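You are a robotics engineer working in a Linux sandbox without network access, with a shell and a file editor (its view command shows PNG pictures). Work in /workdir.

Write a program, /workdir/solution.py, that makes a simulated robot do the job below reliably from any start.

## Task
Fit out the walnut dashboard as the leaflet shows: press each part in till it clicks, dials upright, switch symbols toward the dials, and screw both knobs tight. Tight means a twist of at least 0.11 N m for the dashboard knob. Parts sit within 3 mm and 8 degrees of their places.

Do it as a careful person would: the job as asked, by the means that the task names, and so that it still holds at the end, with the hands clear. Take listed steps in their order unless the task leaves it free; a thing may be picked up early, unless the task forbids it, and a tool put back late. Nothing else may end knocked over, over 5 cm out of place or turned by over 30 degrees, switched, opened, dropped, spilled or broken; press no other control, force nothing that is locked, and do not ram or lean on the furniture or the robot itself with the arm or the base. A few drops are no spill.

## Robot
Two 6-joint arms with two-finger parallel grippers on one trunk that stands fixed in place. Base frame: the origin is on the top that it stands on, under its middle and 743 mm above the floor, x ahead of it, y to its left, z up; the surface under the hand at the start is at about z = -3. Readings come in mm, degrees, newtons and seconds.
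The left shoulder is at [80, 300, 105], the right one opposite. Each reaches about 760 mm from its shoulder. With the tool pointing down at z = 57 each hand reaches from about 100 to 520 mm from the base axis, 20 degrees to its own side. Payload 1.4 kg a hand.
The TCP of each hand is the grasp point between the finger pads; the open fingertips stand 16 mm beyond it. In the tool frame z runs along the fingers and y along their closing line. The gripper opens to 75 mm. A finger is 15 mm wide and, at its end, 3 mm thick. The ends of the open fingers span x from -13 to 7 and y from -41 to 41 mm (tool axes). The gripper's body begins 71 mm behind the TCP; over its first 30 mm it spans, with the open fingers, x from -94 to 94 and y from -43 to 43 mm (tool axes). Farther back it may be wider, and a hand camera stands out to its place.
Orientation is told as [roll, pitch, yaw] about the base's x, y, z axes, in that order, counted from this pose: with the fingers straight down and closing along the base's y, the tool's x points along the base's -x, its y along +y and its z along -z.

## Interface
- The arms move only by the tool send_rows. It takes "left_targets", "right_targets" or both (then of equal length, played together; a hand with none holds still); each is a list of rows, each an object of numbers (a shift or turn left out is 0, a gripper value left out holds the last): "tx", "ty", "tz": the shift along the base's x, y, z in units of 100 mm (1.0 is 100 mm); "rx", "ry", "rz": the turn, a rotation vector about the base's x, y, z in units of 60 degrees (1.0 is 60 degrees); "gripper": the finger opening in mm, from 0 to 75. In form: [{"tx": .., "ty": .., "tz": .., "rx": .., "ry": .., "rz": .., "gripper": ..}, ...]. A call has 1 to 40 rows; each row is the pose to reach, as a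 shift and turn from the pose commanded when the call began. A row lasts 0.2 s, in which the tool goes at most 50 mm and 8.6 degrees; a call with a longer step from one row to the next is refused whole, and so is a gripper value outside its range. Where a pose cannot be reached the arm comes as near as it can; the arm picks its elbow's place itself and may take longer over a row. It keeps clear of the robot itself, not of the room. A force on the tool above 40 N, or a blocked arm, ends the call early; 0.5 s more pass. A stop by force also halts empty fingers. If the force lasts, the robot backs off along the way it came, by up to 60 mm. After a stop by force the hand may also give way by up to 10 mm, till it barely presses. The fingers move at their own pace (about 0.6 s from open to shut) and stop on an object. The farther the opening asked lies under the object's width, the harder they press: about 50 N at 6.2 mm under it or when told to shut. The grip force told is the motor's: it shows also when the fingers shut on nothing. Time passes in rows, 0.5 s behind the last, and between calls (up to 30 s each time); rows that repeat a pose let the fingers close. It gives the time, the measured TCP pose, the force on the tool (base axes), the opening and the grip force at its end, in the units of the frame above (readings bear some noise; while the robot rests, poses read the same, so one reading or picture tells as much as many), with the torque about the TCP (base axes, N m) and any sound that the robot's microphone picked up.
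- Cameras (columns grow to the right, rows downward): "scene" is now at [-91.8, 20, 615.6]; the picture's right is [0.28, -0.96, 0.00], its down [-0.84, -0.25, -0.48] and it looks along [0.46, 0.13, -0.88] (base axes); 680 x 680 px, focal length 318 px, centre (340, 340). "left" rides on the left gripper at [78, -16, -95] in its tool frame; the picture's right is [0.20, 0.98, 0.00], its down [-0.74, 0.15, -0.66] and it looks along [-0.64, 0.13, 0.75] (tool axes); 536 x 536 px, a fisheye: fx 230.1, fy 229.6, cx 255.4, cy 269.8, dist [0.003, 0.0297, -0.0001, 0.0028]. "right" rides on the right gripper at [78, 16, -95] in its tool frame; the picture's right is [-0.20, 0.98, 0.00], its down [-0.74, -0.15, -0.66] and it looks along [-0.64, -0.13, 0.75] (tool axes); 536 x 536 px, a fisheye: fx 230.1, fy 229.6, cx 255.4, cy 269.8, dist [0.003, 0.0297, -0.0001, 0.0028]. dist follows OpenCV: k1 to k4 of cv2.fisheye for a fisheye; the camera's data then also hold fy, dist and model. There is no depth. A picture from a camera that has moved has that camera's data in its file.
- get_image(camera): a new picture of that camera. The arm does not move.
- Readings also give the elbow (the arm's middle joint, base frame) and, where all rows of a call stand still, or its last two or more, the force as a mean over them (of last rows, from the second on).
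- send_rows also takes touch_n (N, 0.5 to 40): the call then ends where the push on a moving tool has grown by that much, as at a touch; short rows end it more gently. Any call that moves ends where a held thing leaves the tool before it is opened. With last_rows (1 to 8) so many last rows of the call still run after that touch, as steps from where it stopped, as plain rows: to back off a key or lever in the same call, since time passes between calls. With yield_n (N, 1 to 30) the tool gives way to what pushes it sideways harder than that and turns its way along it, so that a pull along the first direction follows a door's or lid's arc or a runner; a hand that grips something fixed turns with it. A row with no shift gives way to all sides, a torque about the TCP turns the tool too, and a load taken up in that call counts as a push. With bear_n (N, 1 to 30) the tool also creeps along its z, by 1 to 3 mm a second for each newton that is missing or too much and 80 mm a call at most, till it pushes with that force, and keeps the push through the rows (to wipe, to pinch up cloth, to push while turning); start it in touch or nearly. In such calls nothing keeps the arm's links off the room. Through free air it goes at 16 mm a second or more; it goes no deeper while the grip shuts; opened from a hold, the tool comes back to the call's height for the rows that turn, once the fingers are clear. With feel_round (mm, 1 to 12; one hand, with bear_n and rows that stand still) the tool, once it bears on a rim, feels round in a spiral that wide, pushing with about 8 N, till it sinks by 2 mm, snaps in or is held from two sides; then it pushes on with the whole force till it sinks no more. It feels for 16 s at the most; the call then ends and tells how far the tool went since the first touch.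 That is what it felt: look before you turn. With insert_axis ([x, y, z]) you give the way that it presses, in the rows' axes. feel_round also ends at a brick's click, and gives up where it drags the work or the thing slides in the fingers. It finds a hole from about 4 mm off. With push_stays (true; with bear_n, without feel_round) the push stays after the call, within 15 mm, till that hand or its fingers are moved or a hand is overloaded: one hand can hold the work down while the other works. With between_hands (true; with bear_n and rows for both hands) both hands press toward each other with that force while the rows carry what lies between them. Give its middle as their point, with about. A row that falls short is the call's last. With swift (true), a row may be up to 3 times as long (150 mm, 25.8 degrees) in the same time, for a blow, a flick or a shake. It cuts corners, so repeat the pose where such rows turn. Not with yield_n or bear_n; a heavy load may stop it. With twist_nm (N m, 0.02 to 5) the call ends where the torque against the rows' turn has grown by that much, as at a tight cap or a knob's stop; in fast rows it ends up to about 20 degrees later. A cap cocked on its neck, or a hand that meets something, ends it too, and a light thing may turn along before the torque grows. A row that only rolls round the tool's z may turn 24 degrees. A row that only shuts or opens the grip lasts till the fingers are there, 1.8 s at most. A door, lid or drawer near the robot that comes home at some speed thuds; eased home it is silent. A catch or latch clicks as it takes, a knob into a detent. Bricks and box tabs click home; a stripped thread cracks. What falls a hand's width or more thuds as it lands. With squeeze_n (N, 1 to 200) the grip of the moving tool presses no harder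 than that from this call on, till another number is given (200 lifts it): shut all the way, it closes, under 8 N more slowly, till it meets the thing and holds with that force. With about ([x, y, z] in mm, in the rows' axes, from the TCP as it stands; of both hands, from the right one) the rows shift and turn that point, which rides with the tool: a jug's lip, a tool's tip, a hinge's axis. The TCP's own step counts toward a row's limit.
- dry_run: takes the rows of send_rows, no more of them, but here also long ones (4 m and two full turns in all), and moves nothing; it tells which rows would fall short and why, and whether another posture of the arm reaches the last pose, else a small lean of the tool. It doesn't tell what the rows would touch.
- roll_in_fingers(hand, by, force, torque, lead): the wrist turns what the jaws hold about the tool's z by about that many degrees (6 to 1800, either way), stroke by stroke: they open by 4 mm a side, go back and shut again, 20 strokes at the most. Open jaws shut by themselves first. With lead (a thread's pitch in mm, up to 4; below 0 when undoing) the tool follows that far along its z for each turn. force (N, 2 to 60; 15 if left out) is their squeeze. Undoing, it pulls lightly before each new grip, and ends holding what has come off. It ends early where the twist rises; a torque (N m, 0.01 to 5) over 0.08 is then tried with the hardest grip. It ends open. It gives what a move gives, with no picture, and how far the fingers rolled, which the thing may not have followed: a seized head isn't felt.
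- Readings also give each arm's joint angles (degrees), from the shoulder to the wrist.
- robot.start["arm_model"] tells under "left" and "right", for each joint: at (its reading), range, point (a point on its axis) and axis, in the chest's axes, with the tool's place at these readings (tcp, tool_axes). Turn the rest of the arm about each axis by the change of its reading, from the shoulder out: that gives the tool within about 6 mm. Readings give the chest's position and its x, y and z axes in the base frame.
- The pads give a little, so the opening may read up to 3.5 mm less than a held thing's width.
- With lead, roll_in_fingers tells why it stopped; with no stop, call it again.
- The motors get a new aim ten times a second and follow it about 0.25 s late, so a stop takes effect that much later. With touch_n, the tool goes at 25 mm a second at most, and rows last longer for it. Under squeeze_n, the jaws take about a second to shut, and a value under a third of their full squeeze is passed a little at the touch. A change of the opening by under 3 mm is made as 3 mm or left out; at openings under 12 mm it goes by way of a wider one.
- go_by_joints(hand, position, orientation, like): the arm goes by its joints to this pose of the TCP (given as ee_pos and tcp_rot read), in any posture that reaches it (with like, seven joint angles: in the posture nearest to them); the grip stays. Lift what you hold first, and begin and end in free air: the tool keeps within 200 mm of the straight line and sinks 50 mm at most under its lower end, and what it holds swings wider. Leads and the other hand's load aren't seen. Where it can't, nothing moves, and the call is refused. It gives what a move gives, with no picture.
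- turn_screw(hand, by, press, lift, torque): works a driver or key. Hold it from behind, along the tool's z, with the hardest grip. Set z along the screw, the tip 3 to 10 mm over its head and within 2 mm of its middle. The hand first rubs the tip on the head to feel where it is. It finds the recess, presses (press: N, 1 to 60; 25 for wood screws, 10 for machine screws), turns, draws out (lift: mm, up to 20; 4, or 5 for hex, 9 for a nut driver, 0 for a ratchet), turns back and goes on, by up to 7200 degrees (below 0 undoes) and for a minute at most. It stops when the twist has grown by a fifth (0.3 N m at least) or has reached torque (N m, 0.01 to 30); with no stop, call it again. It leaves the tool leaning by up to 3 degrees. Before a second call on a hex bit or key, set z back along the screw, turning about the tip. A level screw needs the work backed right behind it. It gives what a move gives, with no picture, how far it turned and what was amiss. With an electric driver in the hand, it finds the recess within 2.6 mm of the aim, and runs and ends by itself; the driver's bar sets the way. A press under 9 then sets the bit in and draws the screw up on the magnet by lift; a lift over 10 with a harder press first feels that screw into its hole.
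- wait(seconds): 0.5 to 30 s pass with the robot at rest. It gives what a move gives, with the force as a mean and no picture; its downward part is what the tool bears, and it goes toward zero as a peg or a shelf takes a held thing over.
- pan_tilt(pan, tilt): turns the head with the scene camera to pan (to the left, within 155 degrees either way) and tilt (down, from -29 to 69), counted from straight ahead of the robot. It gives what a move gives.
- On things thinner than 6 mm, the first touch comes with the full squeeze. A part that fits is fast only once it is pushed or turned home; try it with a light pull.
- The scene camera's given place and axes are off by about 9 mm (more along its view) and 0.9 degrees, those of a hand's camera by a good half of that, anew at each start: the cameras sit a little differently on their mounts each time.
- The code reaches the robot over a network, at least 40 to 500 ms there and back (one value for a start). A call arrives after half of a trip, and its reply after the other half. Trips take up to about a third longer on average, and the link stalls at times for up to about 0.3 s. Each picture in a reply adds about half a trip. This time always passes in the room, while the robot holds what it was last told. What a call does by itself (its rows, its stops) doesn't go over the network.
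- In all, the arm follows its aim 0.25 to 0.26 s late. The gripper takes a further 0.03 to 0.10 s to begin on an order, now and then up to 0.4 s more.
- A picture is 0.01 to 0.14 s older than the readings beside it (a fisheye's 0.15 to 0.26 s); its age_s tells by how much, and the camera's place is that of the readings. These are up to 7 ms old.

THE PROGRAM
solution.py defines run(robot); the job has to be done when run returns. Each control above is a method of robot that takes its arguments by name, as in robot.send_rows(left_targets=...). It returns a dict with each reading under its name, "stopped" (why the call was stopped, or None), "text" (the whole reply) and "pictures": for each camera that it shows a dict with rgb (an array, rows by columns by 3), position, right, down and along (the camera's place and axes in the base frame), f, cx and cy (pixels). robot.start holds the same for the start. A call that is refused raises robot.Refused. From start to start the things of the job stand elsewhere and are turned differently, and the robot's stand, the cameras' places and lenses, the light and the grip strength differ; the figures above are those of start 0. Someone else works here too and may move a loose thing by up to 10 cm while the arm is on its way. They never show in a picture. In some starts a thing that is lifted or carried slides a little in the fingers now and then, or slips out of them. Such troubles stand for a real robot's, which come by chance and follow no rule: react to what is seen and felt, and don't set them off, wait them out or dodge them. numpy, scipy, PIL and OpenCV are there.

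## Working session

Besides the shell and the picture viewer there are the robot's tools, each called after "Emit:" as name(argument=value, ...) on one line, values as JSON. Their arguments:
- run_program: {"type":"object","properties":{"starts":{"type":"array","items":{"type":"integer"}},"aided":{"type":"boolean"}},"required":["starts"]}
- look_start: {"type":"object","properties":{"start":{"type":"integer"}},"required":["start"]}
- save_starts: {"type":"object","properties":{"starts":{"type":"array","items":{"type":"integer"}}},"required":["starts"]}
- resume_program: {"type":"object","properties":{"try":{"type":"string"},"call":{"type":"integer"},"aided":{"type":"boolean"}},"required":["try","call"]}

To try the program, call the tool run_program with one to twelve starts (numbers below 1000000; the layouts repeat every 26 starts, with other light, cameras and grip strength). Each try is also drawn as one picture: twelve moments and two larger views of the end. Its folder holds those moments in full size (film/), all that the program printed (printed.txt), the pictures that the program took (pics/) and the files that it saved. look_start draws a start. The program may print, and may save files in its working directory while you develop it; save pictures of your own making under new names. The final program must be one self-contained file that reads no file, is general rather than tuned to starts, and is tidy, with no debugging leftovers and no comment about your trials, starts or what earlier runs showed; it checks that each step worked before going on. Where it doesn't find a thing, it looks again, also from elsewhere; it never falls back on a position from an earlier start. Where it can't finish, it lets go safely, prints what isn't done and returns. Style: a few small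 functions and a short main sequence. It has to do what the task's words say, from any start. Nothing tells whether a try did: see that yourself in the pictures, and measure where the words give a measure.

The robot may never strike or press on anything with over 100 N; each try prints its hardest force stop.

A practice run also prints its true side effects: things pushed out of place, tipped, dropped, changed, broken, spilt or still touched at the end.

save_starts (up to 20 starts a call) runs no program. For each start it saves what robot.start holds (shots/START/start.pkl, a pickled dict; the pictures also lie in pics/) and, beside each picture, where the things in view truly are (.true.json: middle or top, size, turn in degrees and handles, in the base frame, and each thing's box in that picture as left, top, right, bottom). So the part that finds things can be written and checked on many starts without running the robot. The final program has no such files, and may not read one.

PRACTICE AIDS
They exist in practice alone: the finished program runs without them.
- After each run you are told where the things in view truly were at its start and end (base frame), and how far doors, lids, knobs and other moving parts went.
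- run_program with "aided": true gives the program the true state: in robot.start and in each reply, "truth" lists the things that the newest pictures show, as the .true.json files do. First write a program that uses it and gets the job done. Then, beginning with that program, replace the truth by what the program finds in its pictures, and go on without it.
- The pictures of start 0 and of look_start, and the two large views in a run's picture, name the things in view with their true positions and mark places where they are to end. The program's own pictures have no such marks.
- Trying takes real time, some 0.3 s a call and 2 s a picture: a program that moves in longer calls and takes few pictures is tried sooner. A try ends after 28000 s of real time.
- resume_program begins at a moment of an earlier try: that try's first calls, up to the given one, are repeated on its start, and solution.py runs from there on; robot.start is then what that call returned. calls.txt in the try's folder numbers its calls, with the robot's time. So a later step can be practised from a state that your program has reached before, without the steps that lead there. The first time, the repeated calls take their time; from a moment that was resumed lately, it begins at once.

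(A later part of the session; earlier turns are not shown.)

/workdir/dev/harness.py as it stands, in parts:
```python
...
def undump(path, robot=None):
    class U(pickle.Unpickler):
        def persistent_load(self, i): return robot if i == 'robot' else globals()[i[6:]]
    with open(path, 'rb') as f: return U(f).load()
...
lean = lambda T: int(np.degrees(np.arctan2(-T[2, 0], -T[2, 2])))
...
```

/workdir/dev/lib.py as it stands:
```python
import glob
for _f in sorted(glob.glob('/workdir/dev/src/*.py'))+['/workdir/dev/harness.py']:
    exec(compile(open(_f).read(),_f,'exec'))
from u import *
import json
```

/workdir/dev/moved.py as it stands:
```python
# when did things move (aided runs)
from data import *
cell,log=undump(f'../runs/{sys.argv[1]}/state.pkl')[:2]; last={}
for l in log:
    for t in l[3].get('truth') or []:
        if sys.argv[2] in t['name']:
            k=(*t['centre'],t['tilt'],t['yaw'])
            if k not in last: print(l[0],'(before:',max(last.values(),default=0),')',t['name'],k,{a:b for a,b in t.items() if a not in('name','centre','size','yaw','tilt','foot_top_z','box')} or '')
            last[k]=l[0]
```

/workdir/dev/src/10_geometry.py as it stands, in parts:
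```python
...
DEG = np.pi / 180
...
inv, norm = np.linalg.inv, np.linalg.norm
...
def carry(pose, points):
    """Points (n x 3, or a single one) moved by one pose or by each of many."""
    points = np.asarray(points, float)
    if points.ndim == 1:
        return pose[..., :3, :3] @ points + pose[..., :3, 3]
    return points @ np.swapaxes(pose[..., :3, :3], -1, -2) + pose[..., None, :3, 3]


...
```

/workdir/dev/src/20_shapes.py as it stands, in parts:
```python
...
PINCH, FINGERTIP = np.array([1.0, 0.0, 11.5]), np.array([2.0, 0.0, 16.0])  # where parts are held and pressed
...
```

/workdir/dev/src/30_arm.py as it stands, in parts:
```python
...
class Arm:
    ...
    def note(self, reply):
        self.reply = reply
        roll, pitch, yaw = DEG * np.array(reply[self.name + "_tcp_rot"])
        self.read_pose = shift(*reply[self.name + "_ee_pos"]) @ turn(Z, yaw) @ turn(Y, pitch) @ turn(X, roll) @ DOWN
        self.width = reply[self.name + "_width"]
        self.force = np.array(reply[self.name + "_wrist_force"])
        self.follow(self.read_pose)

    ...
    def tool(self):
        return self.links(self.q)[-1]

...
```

```bash
cd /workdir/dev; awk '/==== chrome/,/==== black knob/' ../runs/022_start36/trace.txt | grep -v register | cut -c1-200; python moved.py 022_start36 "cigar" | head -20 | cut -c1-150; python summ.py 022
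```

```text
1136 ==== chrome lighter
1138 inspect chrome lighter 0.56 [260.1 -527.1 6.2] tilt 83
1140 inspect chrome lighter 0.51 [259.1 -526.5 6.2] tilt 83
1140 plan chrome lighter right 3.87 26.60 -30 52 [78.5 78.4 14.5] tilt 0
1143 before chrome lighter 0.48 [258.2 -527.1 6.1] tilt 83 moved [-0.9 -0.6 -0.1] [0. 0. -0.6]
1146 before chrome lighter 0.48 [258. -527.2 6.1] tilt 83 moved [-1.2 -0.6 -0.1] [0. -0. -0.7]
1148 grip chrome lighter [0.6 -0.5 0.6] 25.50 26.60
1157 put chrome lighter -2.33 [-0.5 1.6 -2.2]
1162 inspect chrome lighter 0.69 [78. 78.8 14.5] tilt 0
1162 plan chrome lighter right 0.29 26.60 8 8 [323.9 -388.8 60.8] tilt 0
1166 before chrome lighter 0.84 [76.9 78. 14. ] tilt 0 moved [-1.1 -0.8 -0.5] [0. 0. 0.]
1168 before chrome lighter 0.81 [77.1 77.9 13.9] tilt 0 moved [-1. -0.9 -0.6] [0. 0. 0.]
1170 grip chrome lighter [0.4 0.2 0.1] 25.80 26.60
1172 ! send_rows stopped in row 7 (right hand): the held thing left the tool; the commanded pose is now the measured one stopped in row 7 (right hand): the held thing left the tool; the commanded pose
1172 SETBACK chrome lighter it slipped out of the fingers
1175 inspect chrome lighter 0.52 [253.7 24.8 6.2] tilt 83
1175 SETBACK chrome lighter it is not where it was seen
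1197 survey []
1199 inspect chrome lighter 0.28 [20.3 350. 6.2] tilt 83
1201 inspect chrome lighter 0.25 [15.3 323. 6.2] tilt 83
1201 SETBACK chrome lighter it is not where it was seen
1229 survey []
1231 inspect chrome lighter 0.58 [176.2 95.5 6.3] tilt 83
1233 inspect chrome lighter 0.62 [174.2 96. 6.3] tilt 83
1233 plan chrome lighter left 4.80 26.60 43 -39 [197.9 90.7 14.5] tilt 0
1237 before chrome lighter 0.80 [173.8 94.6 5.7] tilt 83 moved [-0.4 -1.4 -0.6] [0. -0. 0.3]
1240 before chrome lighter 0.82 [173.6 94.4 5.8] tilt 83 moved [-0.6 -1.7 -0.5] [-0. 0. 0.3]
1243 grip chrome lighter [0.2 -0.1 0.8] 25.50 26.60
1252 put chrome lighter -1.03 [0.8 -0.2 -0.8]
1256 inspect chrome lighter 0.71 [197.5 89.4 14.5] tilt 0
1256 plan chrome lighter right 0.90 26.60 4 4 [323.8 -388.8 60.8] tilt 0
1262 before chrome lighter 0.93 [198.1 90.2 14. ] tilt 0 moved [0.6 0.8 -0.5] [0. 0. -0.]
1265 before chrome lighter 0.83 [198. 90.2 14. ] tilt 0 moved [0.6 0.8 -0.6] [0. 0. -0.]
1273 grip chrome lighter [1.2 0.6 0.4] 25.50 26.60
1276 watch 1 11.41 [21.6 226.7 140.3] 0.17
1280 hold chrome lighter 0.87 [321.8 -389.3 95.5] tilt 1 moved [-0.9 -0. 1.9] [-0.2 1.3 0. ]
1283 hold chrome lighter 0.87 [323.6 -390.7 92.2] tilt 0 moved [-0.2 -0.1 0.2] [-0.2 0.2 0. ]
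1295 peck chrome lighter 0 [-0. 0.2 -0.7] -9.21 [-0.3 0.2 -9.2]
1297 hold chrome lighter 0.80 [323.3 -392.5 75.4] tilt 3 moved [-2.5 -0.4 2.8] [-0.1 -3.1 0. ]
1297 dipped 2.33 -2.45 -11.12
1302 sink chrome lighter 12 12 -1.81
1311 ! send_rows None heard: snap
1311 press chrome lighter right 0.65 1 [-0.5 -0.3 -0.8] 22.02 [-0.1 0.7 16.4]
1312 ==== black knob
1 (before: 0 ) cigar lighter (254.0, -521.0, 4.0, 83, -171.0) 
1148 (before: 1147 ) cigar lighter (255.0, -525.0, 4.0, 83, -106.0) 
1149 (before: 1148 ) cigar lighter (261.0, -524.0, 32.0, 83, -106.0) 
1150 (before: 1149 ) cigar lighter (79.0, 64.0, 44.0, 1, -75.0) 
1151 (before: 1150 ) cigar lighter (77.0, 77.0, 21.0, 1, -74.0) 
1152 (before: 1151 ) cigar lighter (77.0, 78.0, 19.0, 1, -74.0) 
1153 (before: 1152 ) cigar lighter (77.0, 79.0, 16.0, 1, -74.0) 
1154 (before: 1153 ) cigar lighter (77.0, 78.0, 12.0, 1, -74.0) 
1155 (before: 1154 ) cigar lighter (77.0, 81.0, 12.0, 1, -74.0) 
1156 (before: 1155 ) cigar lighter (78.0, 82.0, 12.0, 1, -74.0) 
1158 (before: 1157 ) cigar lighter (77.0, 81.0, 12.0, 0, -74.0) 
1170 (before: 1169 ) cigar lighter (76.0, 81.0, 12.0, 0, -74.0) 
1171 (before: 1170 ) cigar lighter (76.0, 79.0, 45.0, 0, -74.0) 
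1172 (before: 1171 ) cigar lighter (173.0, 97.0, 4.0, 83, -169.0) 
1243 (before: 1242 ) cigar lighter (173.0, 97.0, 4.0, 83, -167.0) 
1244 (before: 1243 ) cigar lighter (173.0, 110.0, 30.0, 82, -164.0) 
1245 (before: 1244 ) cigar lighter (185.0, 84.0, 42.0, 1, -159.0) 
1246 (before: 1245 ) cigar lighter (195.0, 90.0, 21.0, 1, -160.0) 
1247 (before: 1246 ) cigar lighter (195.0, 91.0, 18.0, 1, -160.0) 
1248 (before: 1247 ) cigar lighter (197.0, 91.0, 15.0, 1, -160.0) 
022_start31 calls 2088 plans 34 pinch [] pecks 618:lamp6 817:lamp8 1703:knob8 press 9-18 surv [99]
    529 hold lamp 0.32 d4 a24; 532 hold lamp 0.94 d5 a21; 586 hold lamp 0.88 d5 a6; 623 hold lamp 0.3 d3 a16; 681 hold lamp 0.92 d2 a12; 783 hold lamp 1.0 d4 a14; 798 hold lamp 0.92 d3 a14; 818 !red lamp it does not go in; 1869 send_rows stopped in row 19 (right hand): the torque grew by the amoun; 1887 T[0. 0.6 1.1 1. 1.1 1. 1.8 1.3 1.4 2. 1.5 2.1 1.4 1.9 1.6]; 1892 send_rows stopped in row 2 (right hand): the torque grew by the amount; 1909 T[0. 1.1 0.9 1. 1.3 2.1 2.2 2.1 2.8 4.1 4.4]; 2051 send_rows stopped in row 8 (right hand): the torque grew by the amount; 2070 T[0. 1.8 0.6 1. 0.7 0.7 1.3 1.5 2. 1.1 1.1 1. 1.5 1.9 1.6]; 2075 send_rows stopped in row 2 (right hand): the torque grew by the amount; 2088 T[0. 1.2 1.3 3.6 5.8]
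022_start33 calls 1907 plans 28 pinch [853, 1146] pecks 203:dial2 678:lamp2 1123:switch2 press 10-20 surv [91]
    1717 send_rows stopped in row 8 (right hand): the torque grew by the amount; 1736 T[0. 1.3 1.3 1.8 1.7 1.6 1.7 2. 2.2 1.8 2. 2.2 2. 2.3 3.7]; 1743 send_rows stopped in row 2 (right hand): the torque grew by the amount; 1751 T[0. 0.8 1.8 2.5 3.3 4.6]; 1876 send_rows stopped in row 30 (right hand): the torque grew by the amoun; 1894 T[0. 1.6 1.6 1.8 1.8 1.9 1.8 2.2 2. 2.1 2.1 1.9 2.4 2.4 3.6]; 1898 send_rows stopped in row 2 (right hand): the torque grew by the amount; 1907 T[0. 1. 1.3 1.6 2.6 3.9 5.2]
022_start34 calls 1826 plans 37 pinch [578, 605, 669, 697, 720, 744, 772, 799, 872, 1050] pecks press 9-18 surv [83, 664, 868, 1431]
    621 the arm would meet the robot's body; short by 3.0 mm and 0.0 degrees); 639 !blue lamp it is not where it was seen; 684 !blue lamp no way to push it; 707 !blue lamp no way to push it; 730 !blue lamp no way to push it; 758 !blue lamp no way to push it; 787 !blue lamp no way to push it; 811 the arm would meet the robot's body; short by 3.0 mm and 1.0 degrees); 840 !blue lamp it is not where it was seen; 880 !blue lamp it is not where it was seen; 949 !white switch it slipped out of the fingers; 949 send_rows stopped in row 13 (right hand): the held thing left the tool; 1616 send_rows stopped in row 29 (right hand): the torque grew by the amoun; 1634 T[0. 0.5 1. 0.5 0.7 0.9 0.9 1. 0.9 1.3 1.1 1.8 1.3 1.1 1.1]; 1638 send_rows stopped in row 2 (right hand): the torque grew by the amount; 1646 T[0. 1.3 2.1 2. 3.4 3.7]; 1765 send_rows stopped in row 29 (right hand): the torque grew by the amoun; 1783 T[0. 0.8 1.5 1.3 1.5 0.6 1.8 1.2 1.5 2. 2.1 1.9 1.8 1.7 2. ]; 1787 send_rows stopped in row 2 (right hand): the torque grew by the amount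; 1804 T[0. 1.6 2.1 1.7 3.1 3.5 3.2 2.8 2.1 2.3 2. 2.2 2.5 3.2 4.1]; 1809 send_rows stopped in row 2 (right hand): the torque grew by the amount; 1826 T[0. 0.9 1.7 2.6 3. 3.3 2.9 2.2 3.1 1.9 2.5 2.1 2.4 3.5 3.6]
022_start36 calls 1643 plans 30 pinch [861] pecks press 11-19 surv [87, 1197, 1229]
    227 grip [0.4, -0.1, 3.3]; 1172 !chrome lighter it slipped out of the fingers; 1172 send_rows stopped in row 7 (right hand): the held thing left the tool;; 1175 !chrome lighter it is not where it was seen; 1201 !chrome lighter it is not where it was seen; 1442 send_rows stopped in row 29 (right hand): the torque grew by the amoun; 1460 T[0. 0.6 0.9 1.1 1. 1.1 1. 1.1 1.3 1.3 1.5 1. 1.4 1.5 1.3]; 1466 send_rows stopped in row 2 (right hand): the torque grew by the amount; 1474 T[0. 1.7 2.2 1.9 3.4 4.4]; 1607 send_rows stopped in row 28 (right hand): the torque grew by the amoun; 1625 T[0. 1.3 1.4 1.6 1.6 1.7 1.5 1.7 1.5 1.9 1.8 1.5 2.2 1.7 1.3]; 1633 send_rows stopped in row 2 (right hand): the torque grew by the amount; 1643 T[0. 0.9 1.2 1.9 2.8 3.8 5.7]
022_start42 calls 1671 plans 32 pinch [671, 1125] pecks 1276:switch5 press 14-18 surv [99, 270]
    242 before dial 0.01 d1; 243 !green dial it has moved; 248 !green dial it is not where it was seen; 580 hold lamp 0.91 d3 a13; 1128 before switch 0.05 d0; 1199 hold switch 0.75 d3 a20; 1211 hold switch 0.91 d3 a20; 1215 hold switch 0.83 d3 a20; 1229 hold switch 0.9 d3 a20; 1277 the arm would meet the other arm; short by 6.0 mm and 0.0 degrees); 1282 the arm would meet the other arm; short by 3.0 mm and 0.0 degrees); 1485 send_rows stopped in row 13 (right hand): the torque grew by the amoun; 1504 T[0. 0.9 1.2 1.1 0.7 1.4 0.4 1.5 0.9 1.9 1.1 2.3 2.1 1.6 1. ]; 1509 send_rows stopped in row 2 (right hand): the torque grew by the amount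; 1517 T[0. 1.3 1.4 2.6 3.8 6.6]; 1636 send_rows stopped in row 29 (right hand): the torque grew by the amoun; 1654 T[0. 0.9 1.5 1.5 1.8 1.4 1.6 1.6 2. 1.7 2.5 2.1 1.9 2. 2.6]; 1660 send_rows stopped in row 2 (right hand): the torque grew by the amount; 1671 T[0. 0.8 1.3 1.3 3.8 4.7]
022_start46 calls 1608 plans 31 pinch [] pecks 572:lamp2 press 10-20 surv [91, 711]
    680 before switch 0.12 d2; 681 !white switch it has moved; 686 !white switch it is not where it was seen; 1397 send_rows stopped in row 29 (left hand): the torque grew by the amount; 1414 T[0. 0.3 0.7 0.7 0.9 0.7 0.8 1.4 1.1 1.4 1.7 1. 1.9 2. 2. ]; 1419 send_rows stopped in row 3 (left hand): the torque grew by the amount ; 1427 T[0. 1.4 2. 3.6 3.6]; 1576 send_rows stopped in row 30 (left hand): the torque grew by the amount; 1594 T[0. 0. 1. 1.2 0.9 0.8 1.4 1.7 1.3 1.5 1.4 1.4 1.3 1. 1. ]; 1600 send_rows stopped in row 2 (left hand): the torque grew by the amount ; 1608 T[0. 1.1 1.4 3.2 4.3 5.7]
```

```bash
cd /workdir/dev; cat > t60.py <<'E'
from data import *
run,lo,hi,arm=sys.argv[1],*map(int,sys.argv[2:5])
cell,log=undump(f'/workdir/runs/{run}/state.pkl'); a=cell.arms[arm]
for n,nm,k,r in log:
    if not lo<=n<=hi or nm=='get_image': continue
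    a.note(r); T=a.tool(); p=carry(T,PINCH)
    t=[t for t in r.get('truth') or [] if 'knob' in t['name'] and norm(t['centre'][:2]-p[:2])<20]
    print(n,t and (t[0]['centre'],t[0]['yaw'],t[0]['foot_top_z']),'yaw',round(np.arctan2(T[1,1],T[0,1])/DEG,1),p.round(1),lean(T),'F',a.force,r[a.name+'_wrist_torque'],a.width,r[a.name+'_grip_force'])
E
python t60.py 022_start34 1760 1827 1 2>&1 | tail -70
```

```text
1760 ([266.0, -44.0, 86.0], -77.0, [73.0, 99.0]) yaw 68.5 [270.7 -44.4  91.4] 16 F [-0.2 -0.8 -0.2] [-0.02, 0.0, 0.01] 43.6 0.0
1761 ([266.0, -44.0, 86.0], -77.0, [73.0, 99.0]) yaw -137.1 [268.7 -44.8  89.3] 16 F [-0.9 -0.5 -0.2] [0.0, 0.0, 0.0] 43.6 0.0
1762 ([266.0, -44.0, 86.0], -77.0, [73.0, 99.0]) yaw -136.9 [270.7 -43.2  91.8] 16 F [ 1.1 -0.3  0.9] [-0.02, 0.0, -0.02] 43.6 0.1
1763 ([266.0, -44.0, 86.0], -77.0, [73.0, 99.0]) yaw -136.9 [269.9 -44.6  90.8] 16 F [0.2 1.  0.3] [-0.02, -0.03, 0.0] 43.6 0.0
1764 ([266.0, -44.0, 86.0], -77.0, [73.0, 99.0]) yaw -136.9 [270.1 -44.4  91. ] 16 F [0.2 0.5 0.2] [-0.06, -0.03, -0.05] 26.6 25.1
1765 ([266.0, -44.0, 85.0], 146.0, [72.0, 98.0]) yaw 86.1 [270.1 -44.4  90.8] 16 F [-0.1  0.9  0.9] [0.0, -0.03, -0.04] 26.6 24.8
1766 ([266.0, -44.0, 85.0], 146.0, [72.0, 98.0]) yaw 86.3 [270.1 -44.6  90.8] 16 F [-0.8 -0.4  0.4] [0.01, 0.03, 0.01] 43.9 0.1
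1767 ([266.0, -44.0, 85.0], 146.0, [72.0, 98.0]) yaw -136.7 [269.2 -46.5  91.3] 16 F [-1.5 -1.2 -0.7] [-0.01, 0.02, -0.02] 43.9 0.0
1768 ([266.0, -44.0, 85.0], 146.0, [72.0, 98.0]) yaw -136.7 [270.4 -45.1  91.6] 16 F [-0.2 -1.2 -0.8] [0.01, 0.0, 0.0] 43.9 0.1
1769 ([266.0, -44.0, 85.0], 146.0, [72.0, 99.0]) yaw -136.7 [270.1 -44.5  91.9] 16 F [-0.9 -0.1  0.1] [0.09, -0.13, 0.0] 26.3 49.8
1770 ([266.0, -44.0, 85.0], 146.0, [72.0, 99.0]) yaw -137.0 [270.1 -44.4  91.9] 16 F [-0.2 -0.4  0.5] [0.03, -0.21, 0.08] 26.3 50.0
1771 ([266.0, -44.0, 85.0], 145.0, [72.0, 99.0]) yaw -138.1 [270.1 -44.5  92. ] 16 F [ 0.9 -1.1  0.2] [0.09, -0.26, 0.15] 26.3 50.1
1772 ([266.0, -44.0, 85.0], 144.0, [72.0, 99.0]) yaw -139.3 [270.3 -44.7  92. ] 16 F [-0.9 -1.3  0.6] [0.21, -0.17, 0.13] 26.3 49.9
1773 ([266.0, -44.0, 85.0], 143.0, [72.0, 99.0]) yaw -140.4 [270.3 -44.6  92. ] 16 F [-0.5 -0.6 -0.1] [0.21, -0.22, 0.15] 26.3 49.8
1774 ([266.0, -44.0, 85.0], 142.0, [72.0, 98.0]) yaw -141.5 [270.2 -44.7  92. ] 16 F [0.8 0.6 1.1] [-0.04, -0.05, 0.06] 26.3 50.4
1775 ([266.0, -44.0, 85.0], 141.0, [72.0, 99.0]) yaw -142.7 [270.3 -44.9  92.2] 16 F [3.4 3.1 1.6] [-0.26, 0.07, 0.18] 26.3 50.1
1776 ([266.0, -44.0, 85.0], 139.0, [72.0, 98.0]) yaw -144.2 [270.2 -44.9  92.2] 16 F [0.8 0.9 0. ] [-0.06, 0.03, 0.12] 26.3 49.8
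1777 ([266.0, -44.0, 85.0], 138.0, [72.0, 98.0]) yaw -145.1 [270.2 -44.7  92. ] 16 F [-0.5 -1.4 -0.3] [0.07, -0.16, 0.15] 26.3 50.0
1778 ([266.0, -44.0, 85.0], 137.0, [72.0, 98.0]) yaw -146.3 [270.  -44.7  91.6] 16 F [-0.2 -1.4 -0.9] [0.25, -0.21, 0.2] 26.3 50.1
1779 ([266.0, -44.0, 85.0], 136.0, [72.0, 98.0]) yaw -147.2 [270.  -44.9  91.6] 16 F [ 1.1  0.4 -1. ] [-0.1, 0.08, 0.21] 26.3 50.1
1780 ([266.0, -44.0, 85.0], 135.0, [72.0, 98.0]) yaw -148.4 [270.1 -44.8  91.6] 16 F [ 0.1 -0.7 -2. ] [0.09, -0.05, 0.19] 26.3 50.2
1781 ([266.0, -44.0, 85.0], 134.0, [72.0, 98.0]) yaw -149.7 [270.2 -44.9  91.6] 16 F [-0.5  0.4  0.7] [0.12, -0.17, 0.18] 26.3 50.0
1782 ([266.0, -44.0, 85.0], 133.0, [72.0, 98.0]) yaw -150.9 [270.1 -44.7  91.6] 16 F [-0.9  0.2 -0.3] [-0.04, -0.1, 0.17] 26.3 50.6
1783 ([266.0, -44.0, 85.0], 132.0, [72.0, 98.0]) yaw -152.1 [270.3 -44.9  91.6] 16 F [-0.5  0.7  0.8] [0.07, -0.15, 0.2] 26.3 50.1
1784 ([266.0, -44.0, 85.0], 132.0, [72.0, 98.0]) yaw -153.1 [269.8 -44.8  91.2] 16 F [-0.6 -1.  -0.5] [0.05, 0.0, 0.04] 43.2 0.1
1785 ([266.0, -44.0, 85.0], 132.0, [72.0, 98.0]) yaw -137.7 [270.  -44.   92.4] 16 F [-0.7 -0.8  0.3] [0.03, -0.01, 0.01] 43.2 0.0
1786 ([266.0, -44.0, 85.0], 132.0, [72.0, 98.0]) yaw -137.3 [269.6 -44.3  92.8] 16 F [ 0.4 -0.2  0.5] [-0.02, -0.01, -0.01] 26.6 24.2
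1787 ([266.0, -44.0, 85.0], 134.0, [72.0, 98.0]) yaw -139.1 [269.6 -44.2  92.8] 16 F [-0.4  0.7  0.9] [-0.08, 0.07, -0.18] 27.0 24.3
1788 ([266.0, -44.0, 85.0], 134.0, [72.0, 98.0]) yaw -139.1 [269.6 -44.3  92.8] 16 F [-0.3  0.2  0.7] [0.04, 0.01, -0.06] 43.9 0.1
1789 ([266.0, -44.0, 85.0], 134.0, [72.0, 98.0]) yaw -136.6 [269.6 -44.8  92.5] 16 F [ 0.1  0.  -0.6] [0.01, -0.03, -0.01] 43.9 0.0
1790 ([266.0, -44.0, 85.0], 134.0, [72.0, 98.0]) yaw -136.4 [269.8 -44.5  92.5] 16 F [ 0.2 -0.5  0.6] [-0.04, 0.09, 0.0] 26.6 50.1
1791 ([266.0, -44.0, 85.0], 133.0, [72.0, 98.0]) yaw -136.6 [269.9 -44.4  92.7] 16 F [-0.1  0.3  0.6] [-0.17, 0.11, 0.16] 26.6 49.7
1792 ([266.0, -44.0, 85.0], 133.0, [72.0, 98.0]) yaw -137.4 [270.  -44.4  92.7] 16 F [1.6 0.5 1.3] [-0.04, 0.04, 0.21] 26.6 50.3
1793 ([266.0, -44.0, 85.0], 131.0, [72.0, 98.0]) yaw -138.9 [270.  -44.4  92.8] 16 F [0.8 0.4 0.5] [0.02, 0.02, 0.17] 26.6 49.7
1794 ([266.0, -44.0, 85.0], 131.0, [72.0, 98.0]) yaw -139.4 [270.1 -44.4  92.7] 16 F [1.5 0.4 2.7] [-0.13, 0.18, 0.31] 26.6 50.1
1795 ([266.0, -44.0, 85.0], 131.0, [72.0, 98.0]) yaw -140.2 [270.2 -44.5  92.7] 16 F [0.9 1.  2.7] [-0.13, 0.12, 0.35] 26.6 49.8
1796 ([266.0, -44.0, 85.0], 131.0, [72.0, 98.0]) yaw -141.0 [270.2 -44.5  92.7] 16 F [0.6 0.6 1. ] [-0.07, 0.09, 0.32] 26.6 50.2
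1797 ([266.0, -44.0, 85.0], 131.0, [72.0, 98.0]) yaw -142.5 [270.2 -44.5  92.6] 16 F [0.8 0.1 0.3] [-0.09, 0.1, 0.28] 26.6 50.5
1798 ([266.0, -44.0, 85.0], 131.0, [72.0, 98.0]) yaw -143.9 [270.1 -44.4  92.6] 16 F [ 1.  -0.4  0.2] [-0.03, 0.02, 0.21] 26.3 50.2
1799 ([266.0, -44.0, 85.0], 131.0, [72.0, 98.0]) yaw -145.3 [270.2 -44.4  92.6] 16 F [ 1.5 -0.3  1.5] [-0.08, 0.11, 0.23] 26.3 49.9
1800 ([266.0, -44.0, 85.0], 131.0, [72.0, 98.0]) yaw -146.5 [270.  -44.3  92.7] 16 F [2.4 0.8 3.2] [-0.27, 0.21, 0.2] 26.3 50.4
1801 ([266.0, -44.0, 85.0], 131.0, [72.0, 98.0]) yaw -147.8 [269.9 -44.1  92.6] 16 F [ 0.5 -0.1  0.3] [-0.17, 0.15, 0.22] 26.3 50.8
1802 ([266.0, -44.0, 85.0], 131.0, [72.0, 98.0]) yaw -148.9 [269.6 -44.   92.7] 16 F [ 1.2 -0.2  1.2] [-0.06, 0.15, 0.25] 26.3 50.0
1803 ([266.0, -44.0, 85.0], 131.0, [72.0, 98.0]) yaw -149.8 [269.4 -43.7  92.7] 16 F [ 0.9 -0.3  2.8] [-0.03, 0.07, 0.32] 26.3 49.9
1804 ([266.0, -44.0, 85.0], 131.0, [72.0, 98.0]) yaw -150.3 [269.  -43.4  92.7] 16 F [ 0.2 -0.2  1.8] [-0.09, 0.03, 0.41] 26.3 50.2
1805 ([266.0, -44.0, 85.0], 131.0, [72.0, 98.0]) yaw -152.7 [268.5 -43.7  91.9] 16 F [-0.1  1.3  0.1] [-0.03, 0.02, 0.02] 43.2 0.0
1806 ([266.0, -44.0, 85.0], 131.0, [72.0, 98.0]) yaw -137.3 [269.8 -45.5  91.9] 16 F [-0.5  0.2 -0.8] [-0.04, -0.02, -0.02] 43.2 0.2
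1807 ([266.0, -44.0, 85.0], 131.0, [72.0, 98.0]) yaw -137.2 [271.1 -44.1  92.4] 16 F [-1.2 -0.3 -0.5] [0.02, -0.03, 0.01] 43.2 0.0
1808 ([266.0, -44.0, 85.0], 131.0, [72.0, 98.0]) yaw -136.9 [269.6 -44.3  92.9] 16 F [-0.8  0.2  0.2] [-0.01, -0.02, 0.0] 26.6 24.5
1809 ([266.0, -44.0, 85.0], 132.0, [72.0, 98.0]) yaw -137.8 [269.6 -44.4  92.9] 16 F [-1.   0.2  0.4] [-0.18, 0.1, -0.13] 26.6 24.0
1810 ([266.0, -44.0, 85.0], 132.0, [72.0, 98.0]) yaw -137.6 [269.8 -44.4  92.9] 16 F [-0.4 -0.1  0.1] [0.0, -0.01, -0.03] 43.9 0.0
1811 ([266.0, -44.0, 85.0], 132.0, [72.0, 98.0]) yaw -137.2 [270.8 -44.3  92.3] 16 F [-0.4 -0.1  0.7] [0.03, 0.03, 0.01] 43.9 0.1
1812 ([266.0, -44.0, 85.0], 132.0, [72.0, 98.0]) yaw -137.0 [270.3 -44.8  92.4] 16 F [-1.1 -1.1  0.8] [0.01, 0.0, 0.0] 26.6 50.0
1813 ([266.0, -44.0, 85.0], 132.0, [72.0, 98.0]) yaw -137.3 [270.3 -44.9  92.4] 16 F [0.3 0.3 0.2] [0.01, -0.02, 0.09] 26.6 49.6
1814 ([266.0, -44.0, 85.0], 132.0, [72.0, 98.0]) yaw -138.0 [270.2 -44.9  92.4] 16 F [0.  0.6 0.5] [0.07, 0.0, 0.17] 26.6 50.2
1815 ([266.0, -44.0, 85.0], 131.0, [72.0, 98.0]) yaw -139.0 [270.2 -45.1  92.6] 16 F [0.9 1.1 1.3] [-0.27, 0.18, 0.26] 26.6 50.1
1816 ([266.0, -44.0, 85.0], 131.0, [72.0, 98.0]) yaw -139.5 [270.3 -45.1  92.7] 16 F [2.1 0.1 2.4] [-0.17, 0.18, 0.3] 26.6 50.4
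1817 ([266.0, -44.0, 85.0], 131.0, [72.0, 98.0]) yaw -140.5 [270.8 -45.5  92.6] 16 F [1.  1.2 2.3] [-0.11, 0.08, 0.33] 26.6 50.1
1818 ([266.0, -44.0, 85.0], 131.0, [72.0, 98.0]) yaw -141.8 [270.5 -45.3  92.6] 16 F [1.2 0.  0.8] [-0.12, 0.09, 0.29] 26.6 49.5
1819 ([266.0, -44.0, 85.0], 131.0, [72.0, 98.0]) yaw -143.5 [270.5 -45.2  92.6] 16 F [0.8 0.3 0.5] [-0.04, 0.05, 0.22] 26.3 50.1
1820 ([266.0, -44.0, 85.0], 131.0, [72.0, 98.0]) yaw -144.5 [270.3 -45.   92.6] 16 F [1.1 1.4 1.8] [-0.1, 0.13, 0.31] 26.3 49.7
1821 ([266.0, -44.0, 85.0], 131.0, [72.0, 98.0]) yaw -145.7 [270.2 -45.   92.6] 16 F [ 1.8  0.3 -0.2] [-0.11, 0.06, 0.19] 26.3 49.6
1822 ([266.0, -44.0, 85.0], 131.0, [72.0, 98.0]) yaw -147.1 [270.1 -44.7  92.2] 16 F [1.4 0.2 1.9] [-0.16, 0.12, 0.25] 26.3 49.7
1823 ([266.0, -44.0, 85.0], 131.0, [72.0, 98.0]) yaw -148.5 [270.2 -44.6  92.2] 16 F [ 0.7  0.2 -0.1] [-0.11, 0.09, 0.21] 26.3 50.2
1824 ([266.0, -44.0, 85.0], 131.0, [72.0, 98.0]) yaw -149.5 [270.1 -44.5  92.2] 16 F [2.2 0.2 1.7] [-0.24, 0.2, 0.24] 26.3 50.2
1825 ([266.0, -44.0, 85.0], 131.0, [72.0, 98.0]) yaw -150.3 [270.  -44.3  92.2] 16 F [ 0.5 -0.8  0.4] [-0.03, -0.01, 0.35] 26.3 50.3
1826 ([266.0, -44.0, 85.0], 131.0, [72.0, 98.0]) yaw -151.1 [270.  -44.2  92.2] 16 F [1.3 0.6 0.1] [0.01, -0.02, 0.36] 26.3 50.0
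1827 ([266.0, -44.0, 85.0], 131.0, [72.0, 98.0]) yaw -153.1 [268.8 -44.7  91.1] 16 F [0.8 1.1 0.3] [0.03, 0.0, 0.01] 43.2 0.2
```

```bash
cd /workdir; ls dev dev/src; wc -l dev/src/*.py; df -h /workdir | tail -1
```

```text
dev:
L005_start11.pkl
L005_start5.pkl
L006_start11.pkl
L006_start5.pkl
S_007_start0.pkl
S_007_start10.pkl
S_007_start11.pkl
S_007_start5.pkl
S_011_start1.pkl
S_011_start12.pkl
S_011_start13.pkl
S_011_start2.pkl
S_011_start4.pkl
S_011_start6.pkl
S_011_start7.pkl
S_011_start8.pkl
S_011_start9.pkl
arm0.py
ba1.py
ba2.py
ba3.py
ba4.py
ba5.py
ba_005_start11.pkl
ba_005_start5.pkl
build.sh
cal0.py
cal1.py
cal2.py
calx.pkl
data.py
e1.py
e10.py
e11.py
e2.py
e3.py
e4.py
e5.py
e6.py
e7.py
e8.py
e9.py
ed.py
exp1.py
exp2.py
fake.py
full.py
harness.py
jt.py
keep.npz
keep2.pkl
keepfit.pkl
kin0.py
lab.pkl
leaf.py
lib.py
m1.py
m10.py
m2.py
m3.py
m4.py
m5.py
m6.py
m7.py
m8.py
m9.py
moved.py
o.py
o1
o2
path.py
plot.py
pm.py
res.sh
show.py
src
src_old1
src_old2
src_old3
summ.py
t0.py
t1.py
t10.py
t11.py
t12.py
t13.py
t14.py
t15.py
t16.py
t17.py
t18.py
t19.py
t2.py
t20.py
t21.py
t22.py
t23.py
t24.py
t25.py
t26.py
t27.py
t28.py
t29.py
t3.py
t30.py
t31.py
t32.py
t33.py
t34.py
t35.py
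t36.py
t37.py
t38.py
t39.py
t4.py
t40.py
t41.py
t42.py
t43.py
t44.py
t45.py
t46.py
t47.py
t48.py
t49.py
t5.py
t50.py
t51.py
t52.py
t53.py
t54.py
t55.py
t56.py
t57.py
t58.py
t59.py
t6.py
t60.py
t6_011.txt
t7.py
t8.py
t9.py
tr_005_start11.pkl
tr_005_start5.pkl
truecam.pkl
u.py

dev/src:
10_geometry.py
20_shapes.py
25_parts.py
30_arm.py
40_view.py
50_finding.py
60_cell.py
70_planning.py
80_skills.py
90_main.py
   98 dev/src/10_geometry.py
   80 dev/src/20_shapes.py
  106 dev/src/25_parts.py
  208 dev/src/30_arm.py
  125 dev/src/40_view.py
  197 dev/src/50_finding.py
  264 dev/src/60_cell.py
  173 dev/src/70_planning.py
  314 dev/src/80_skills.py
   78 dev/src/90_main.py
 1643 total
/dev/vda        252G   13G   69G  16% /
```

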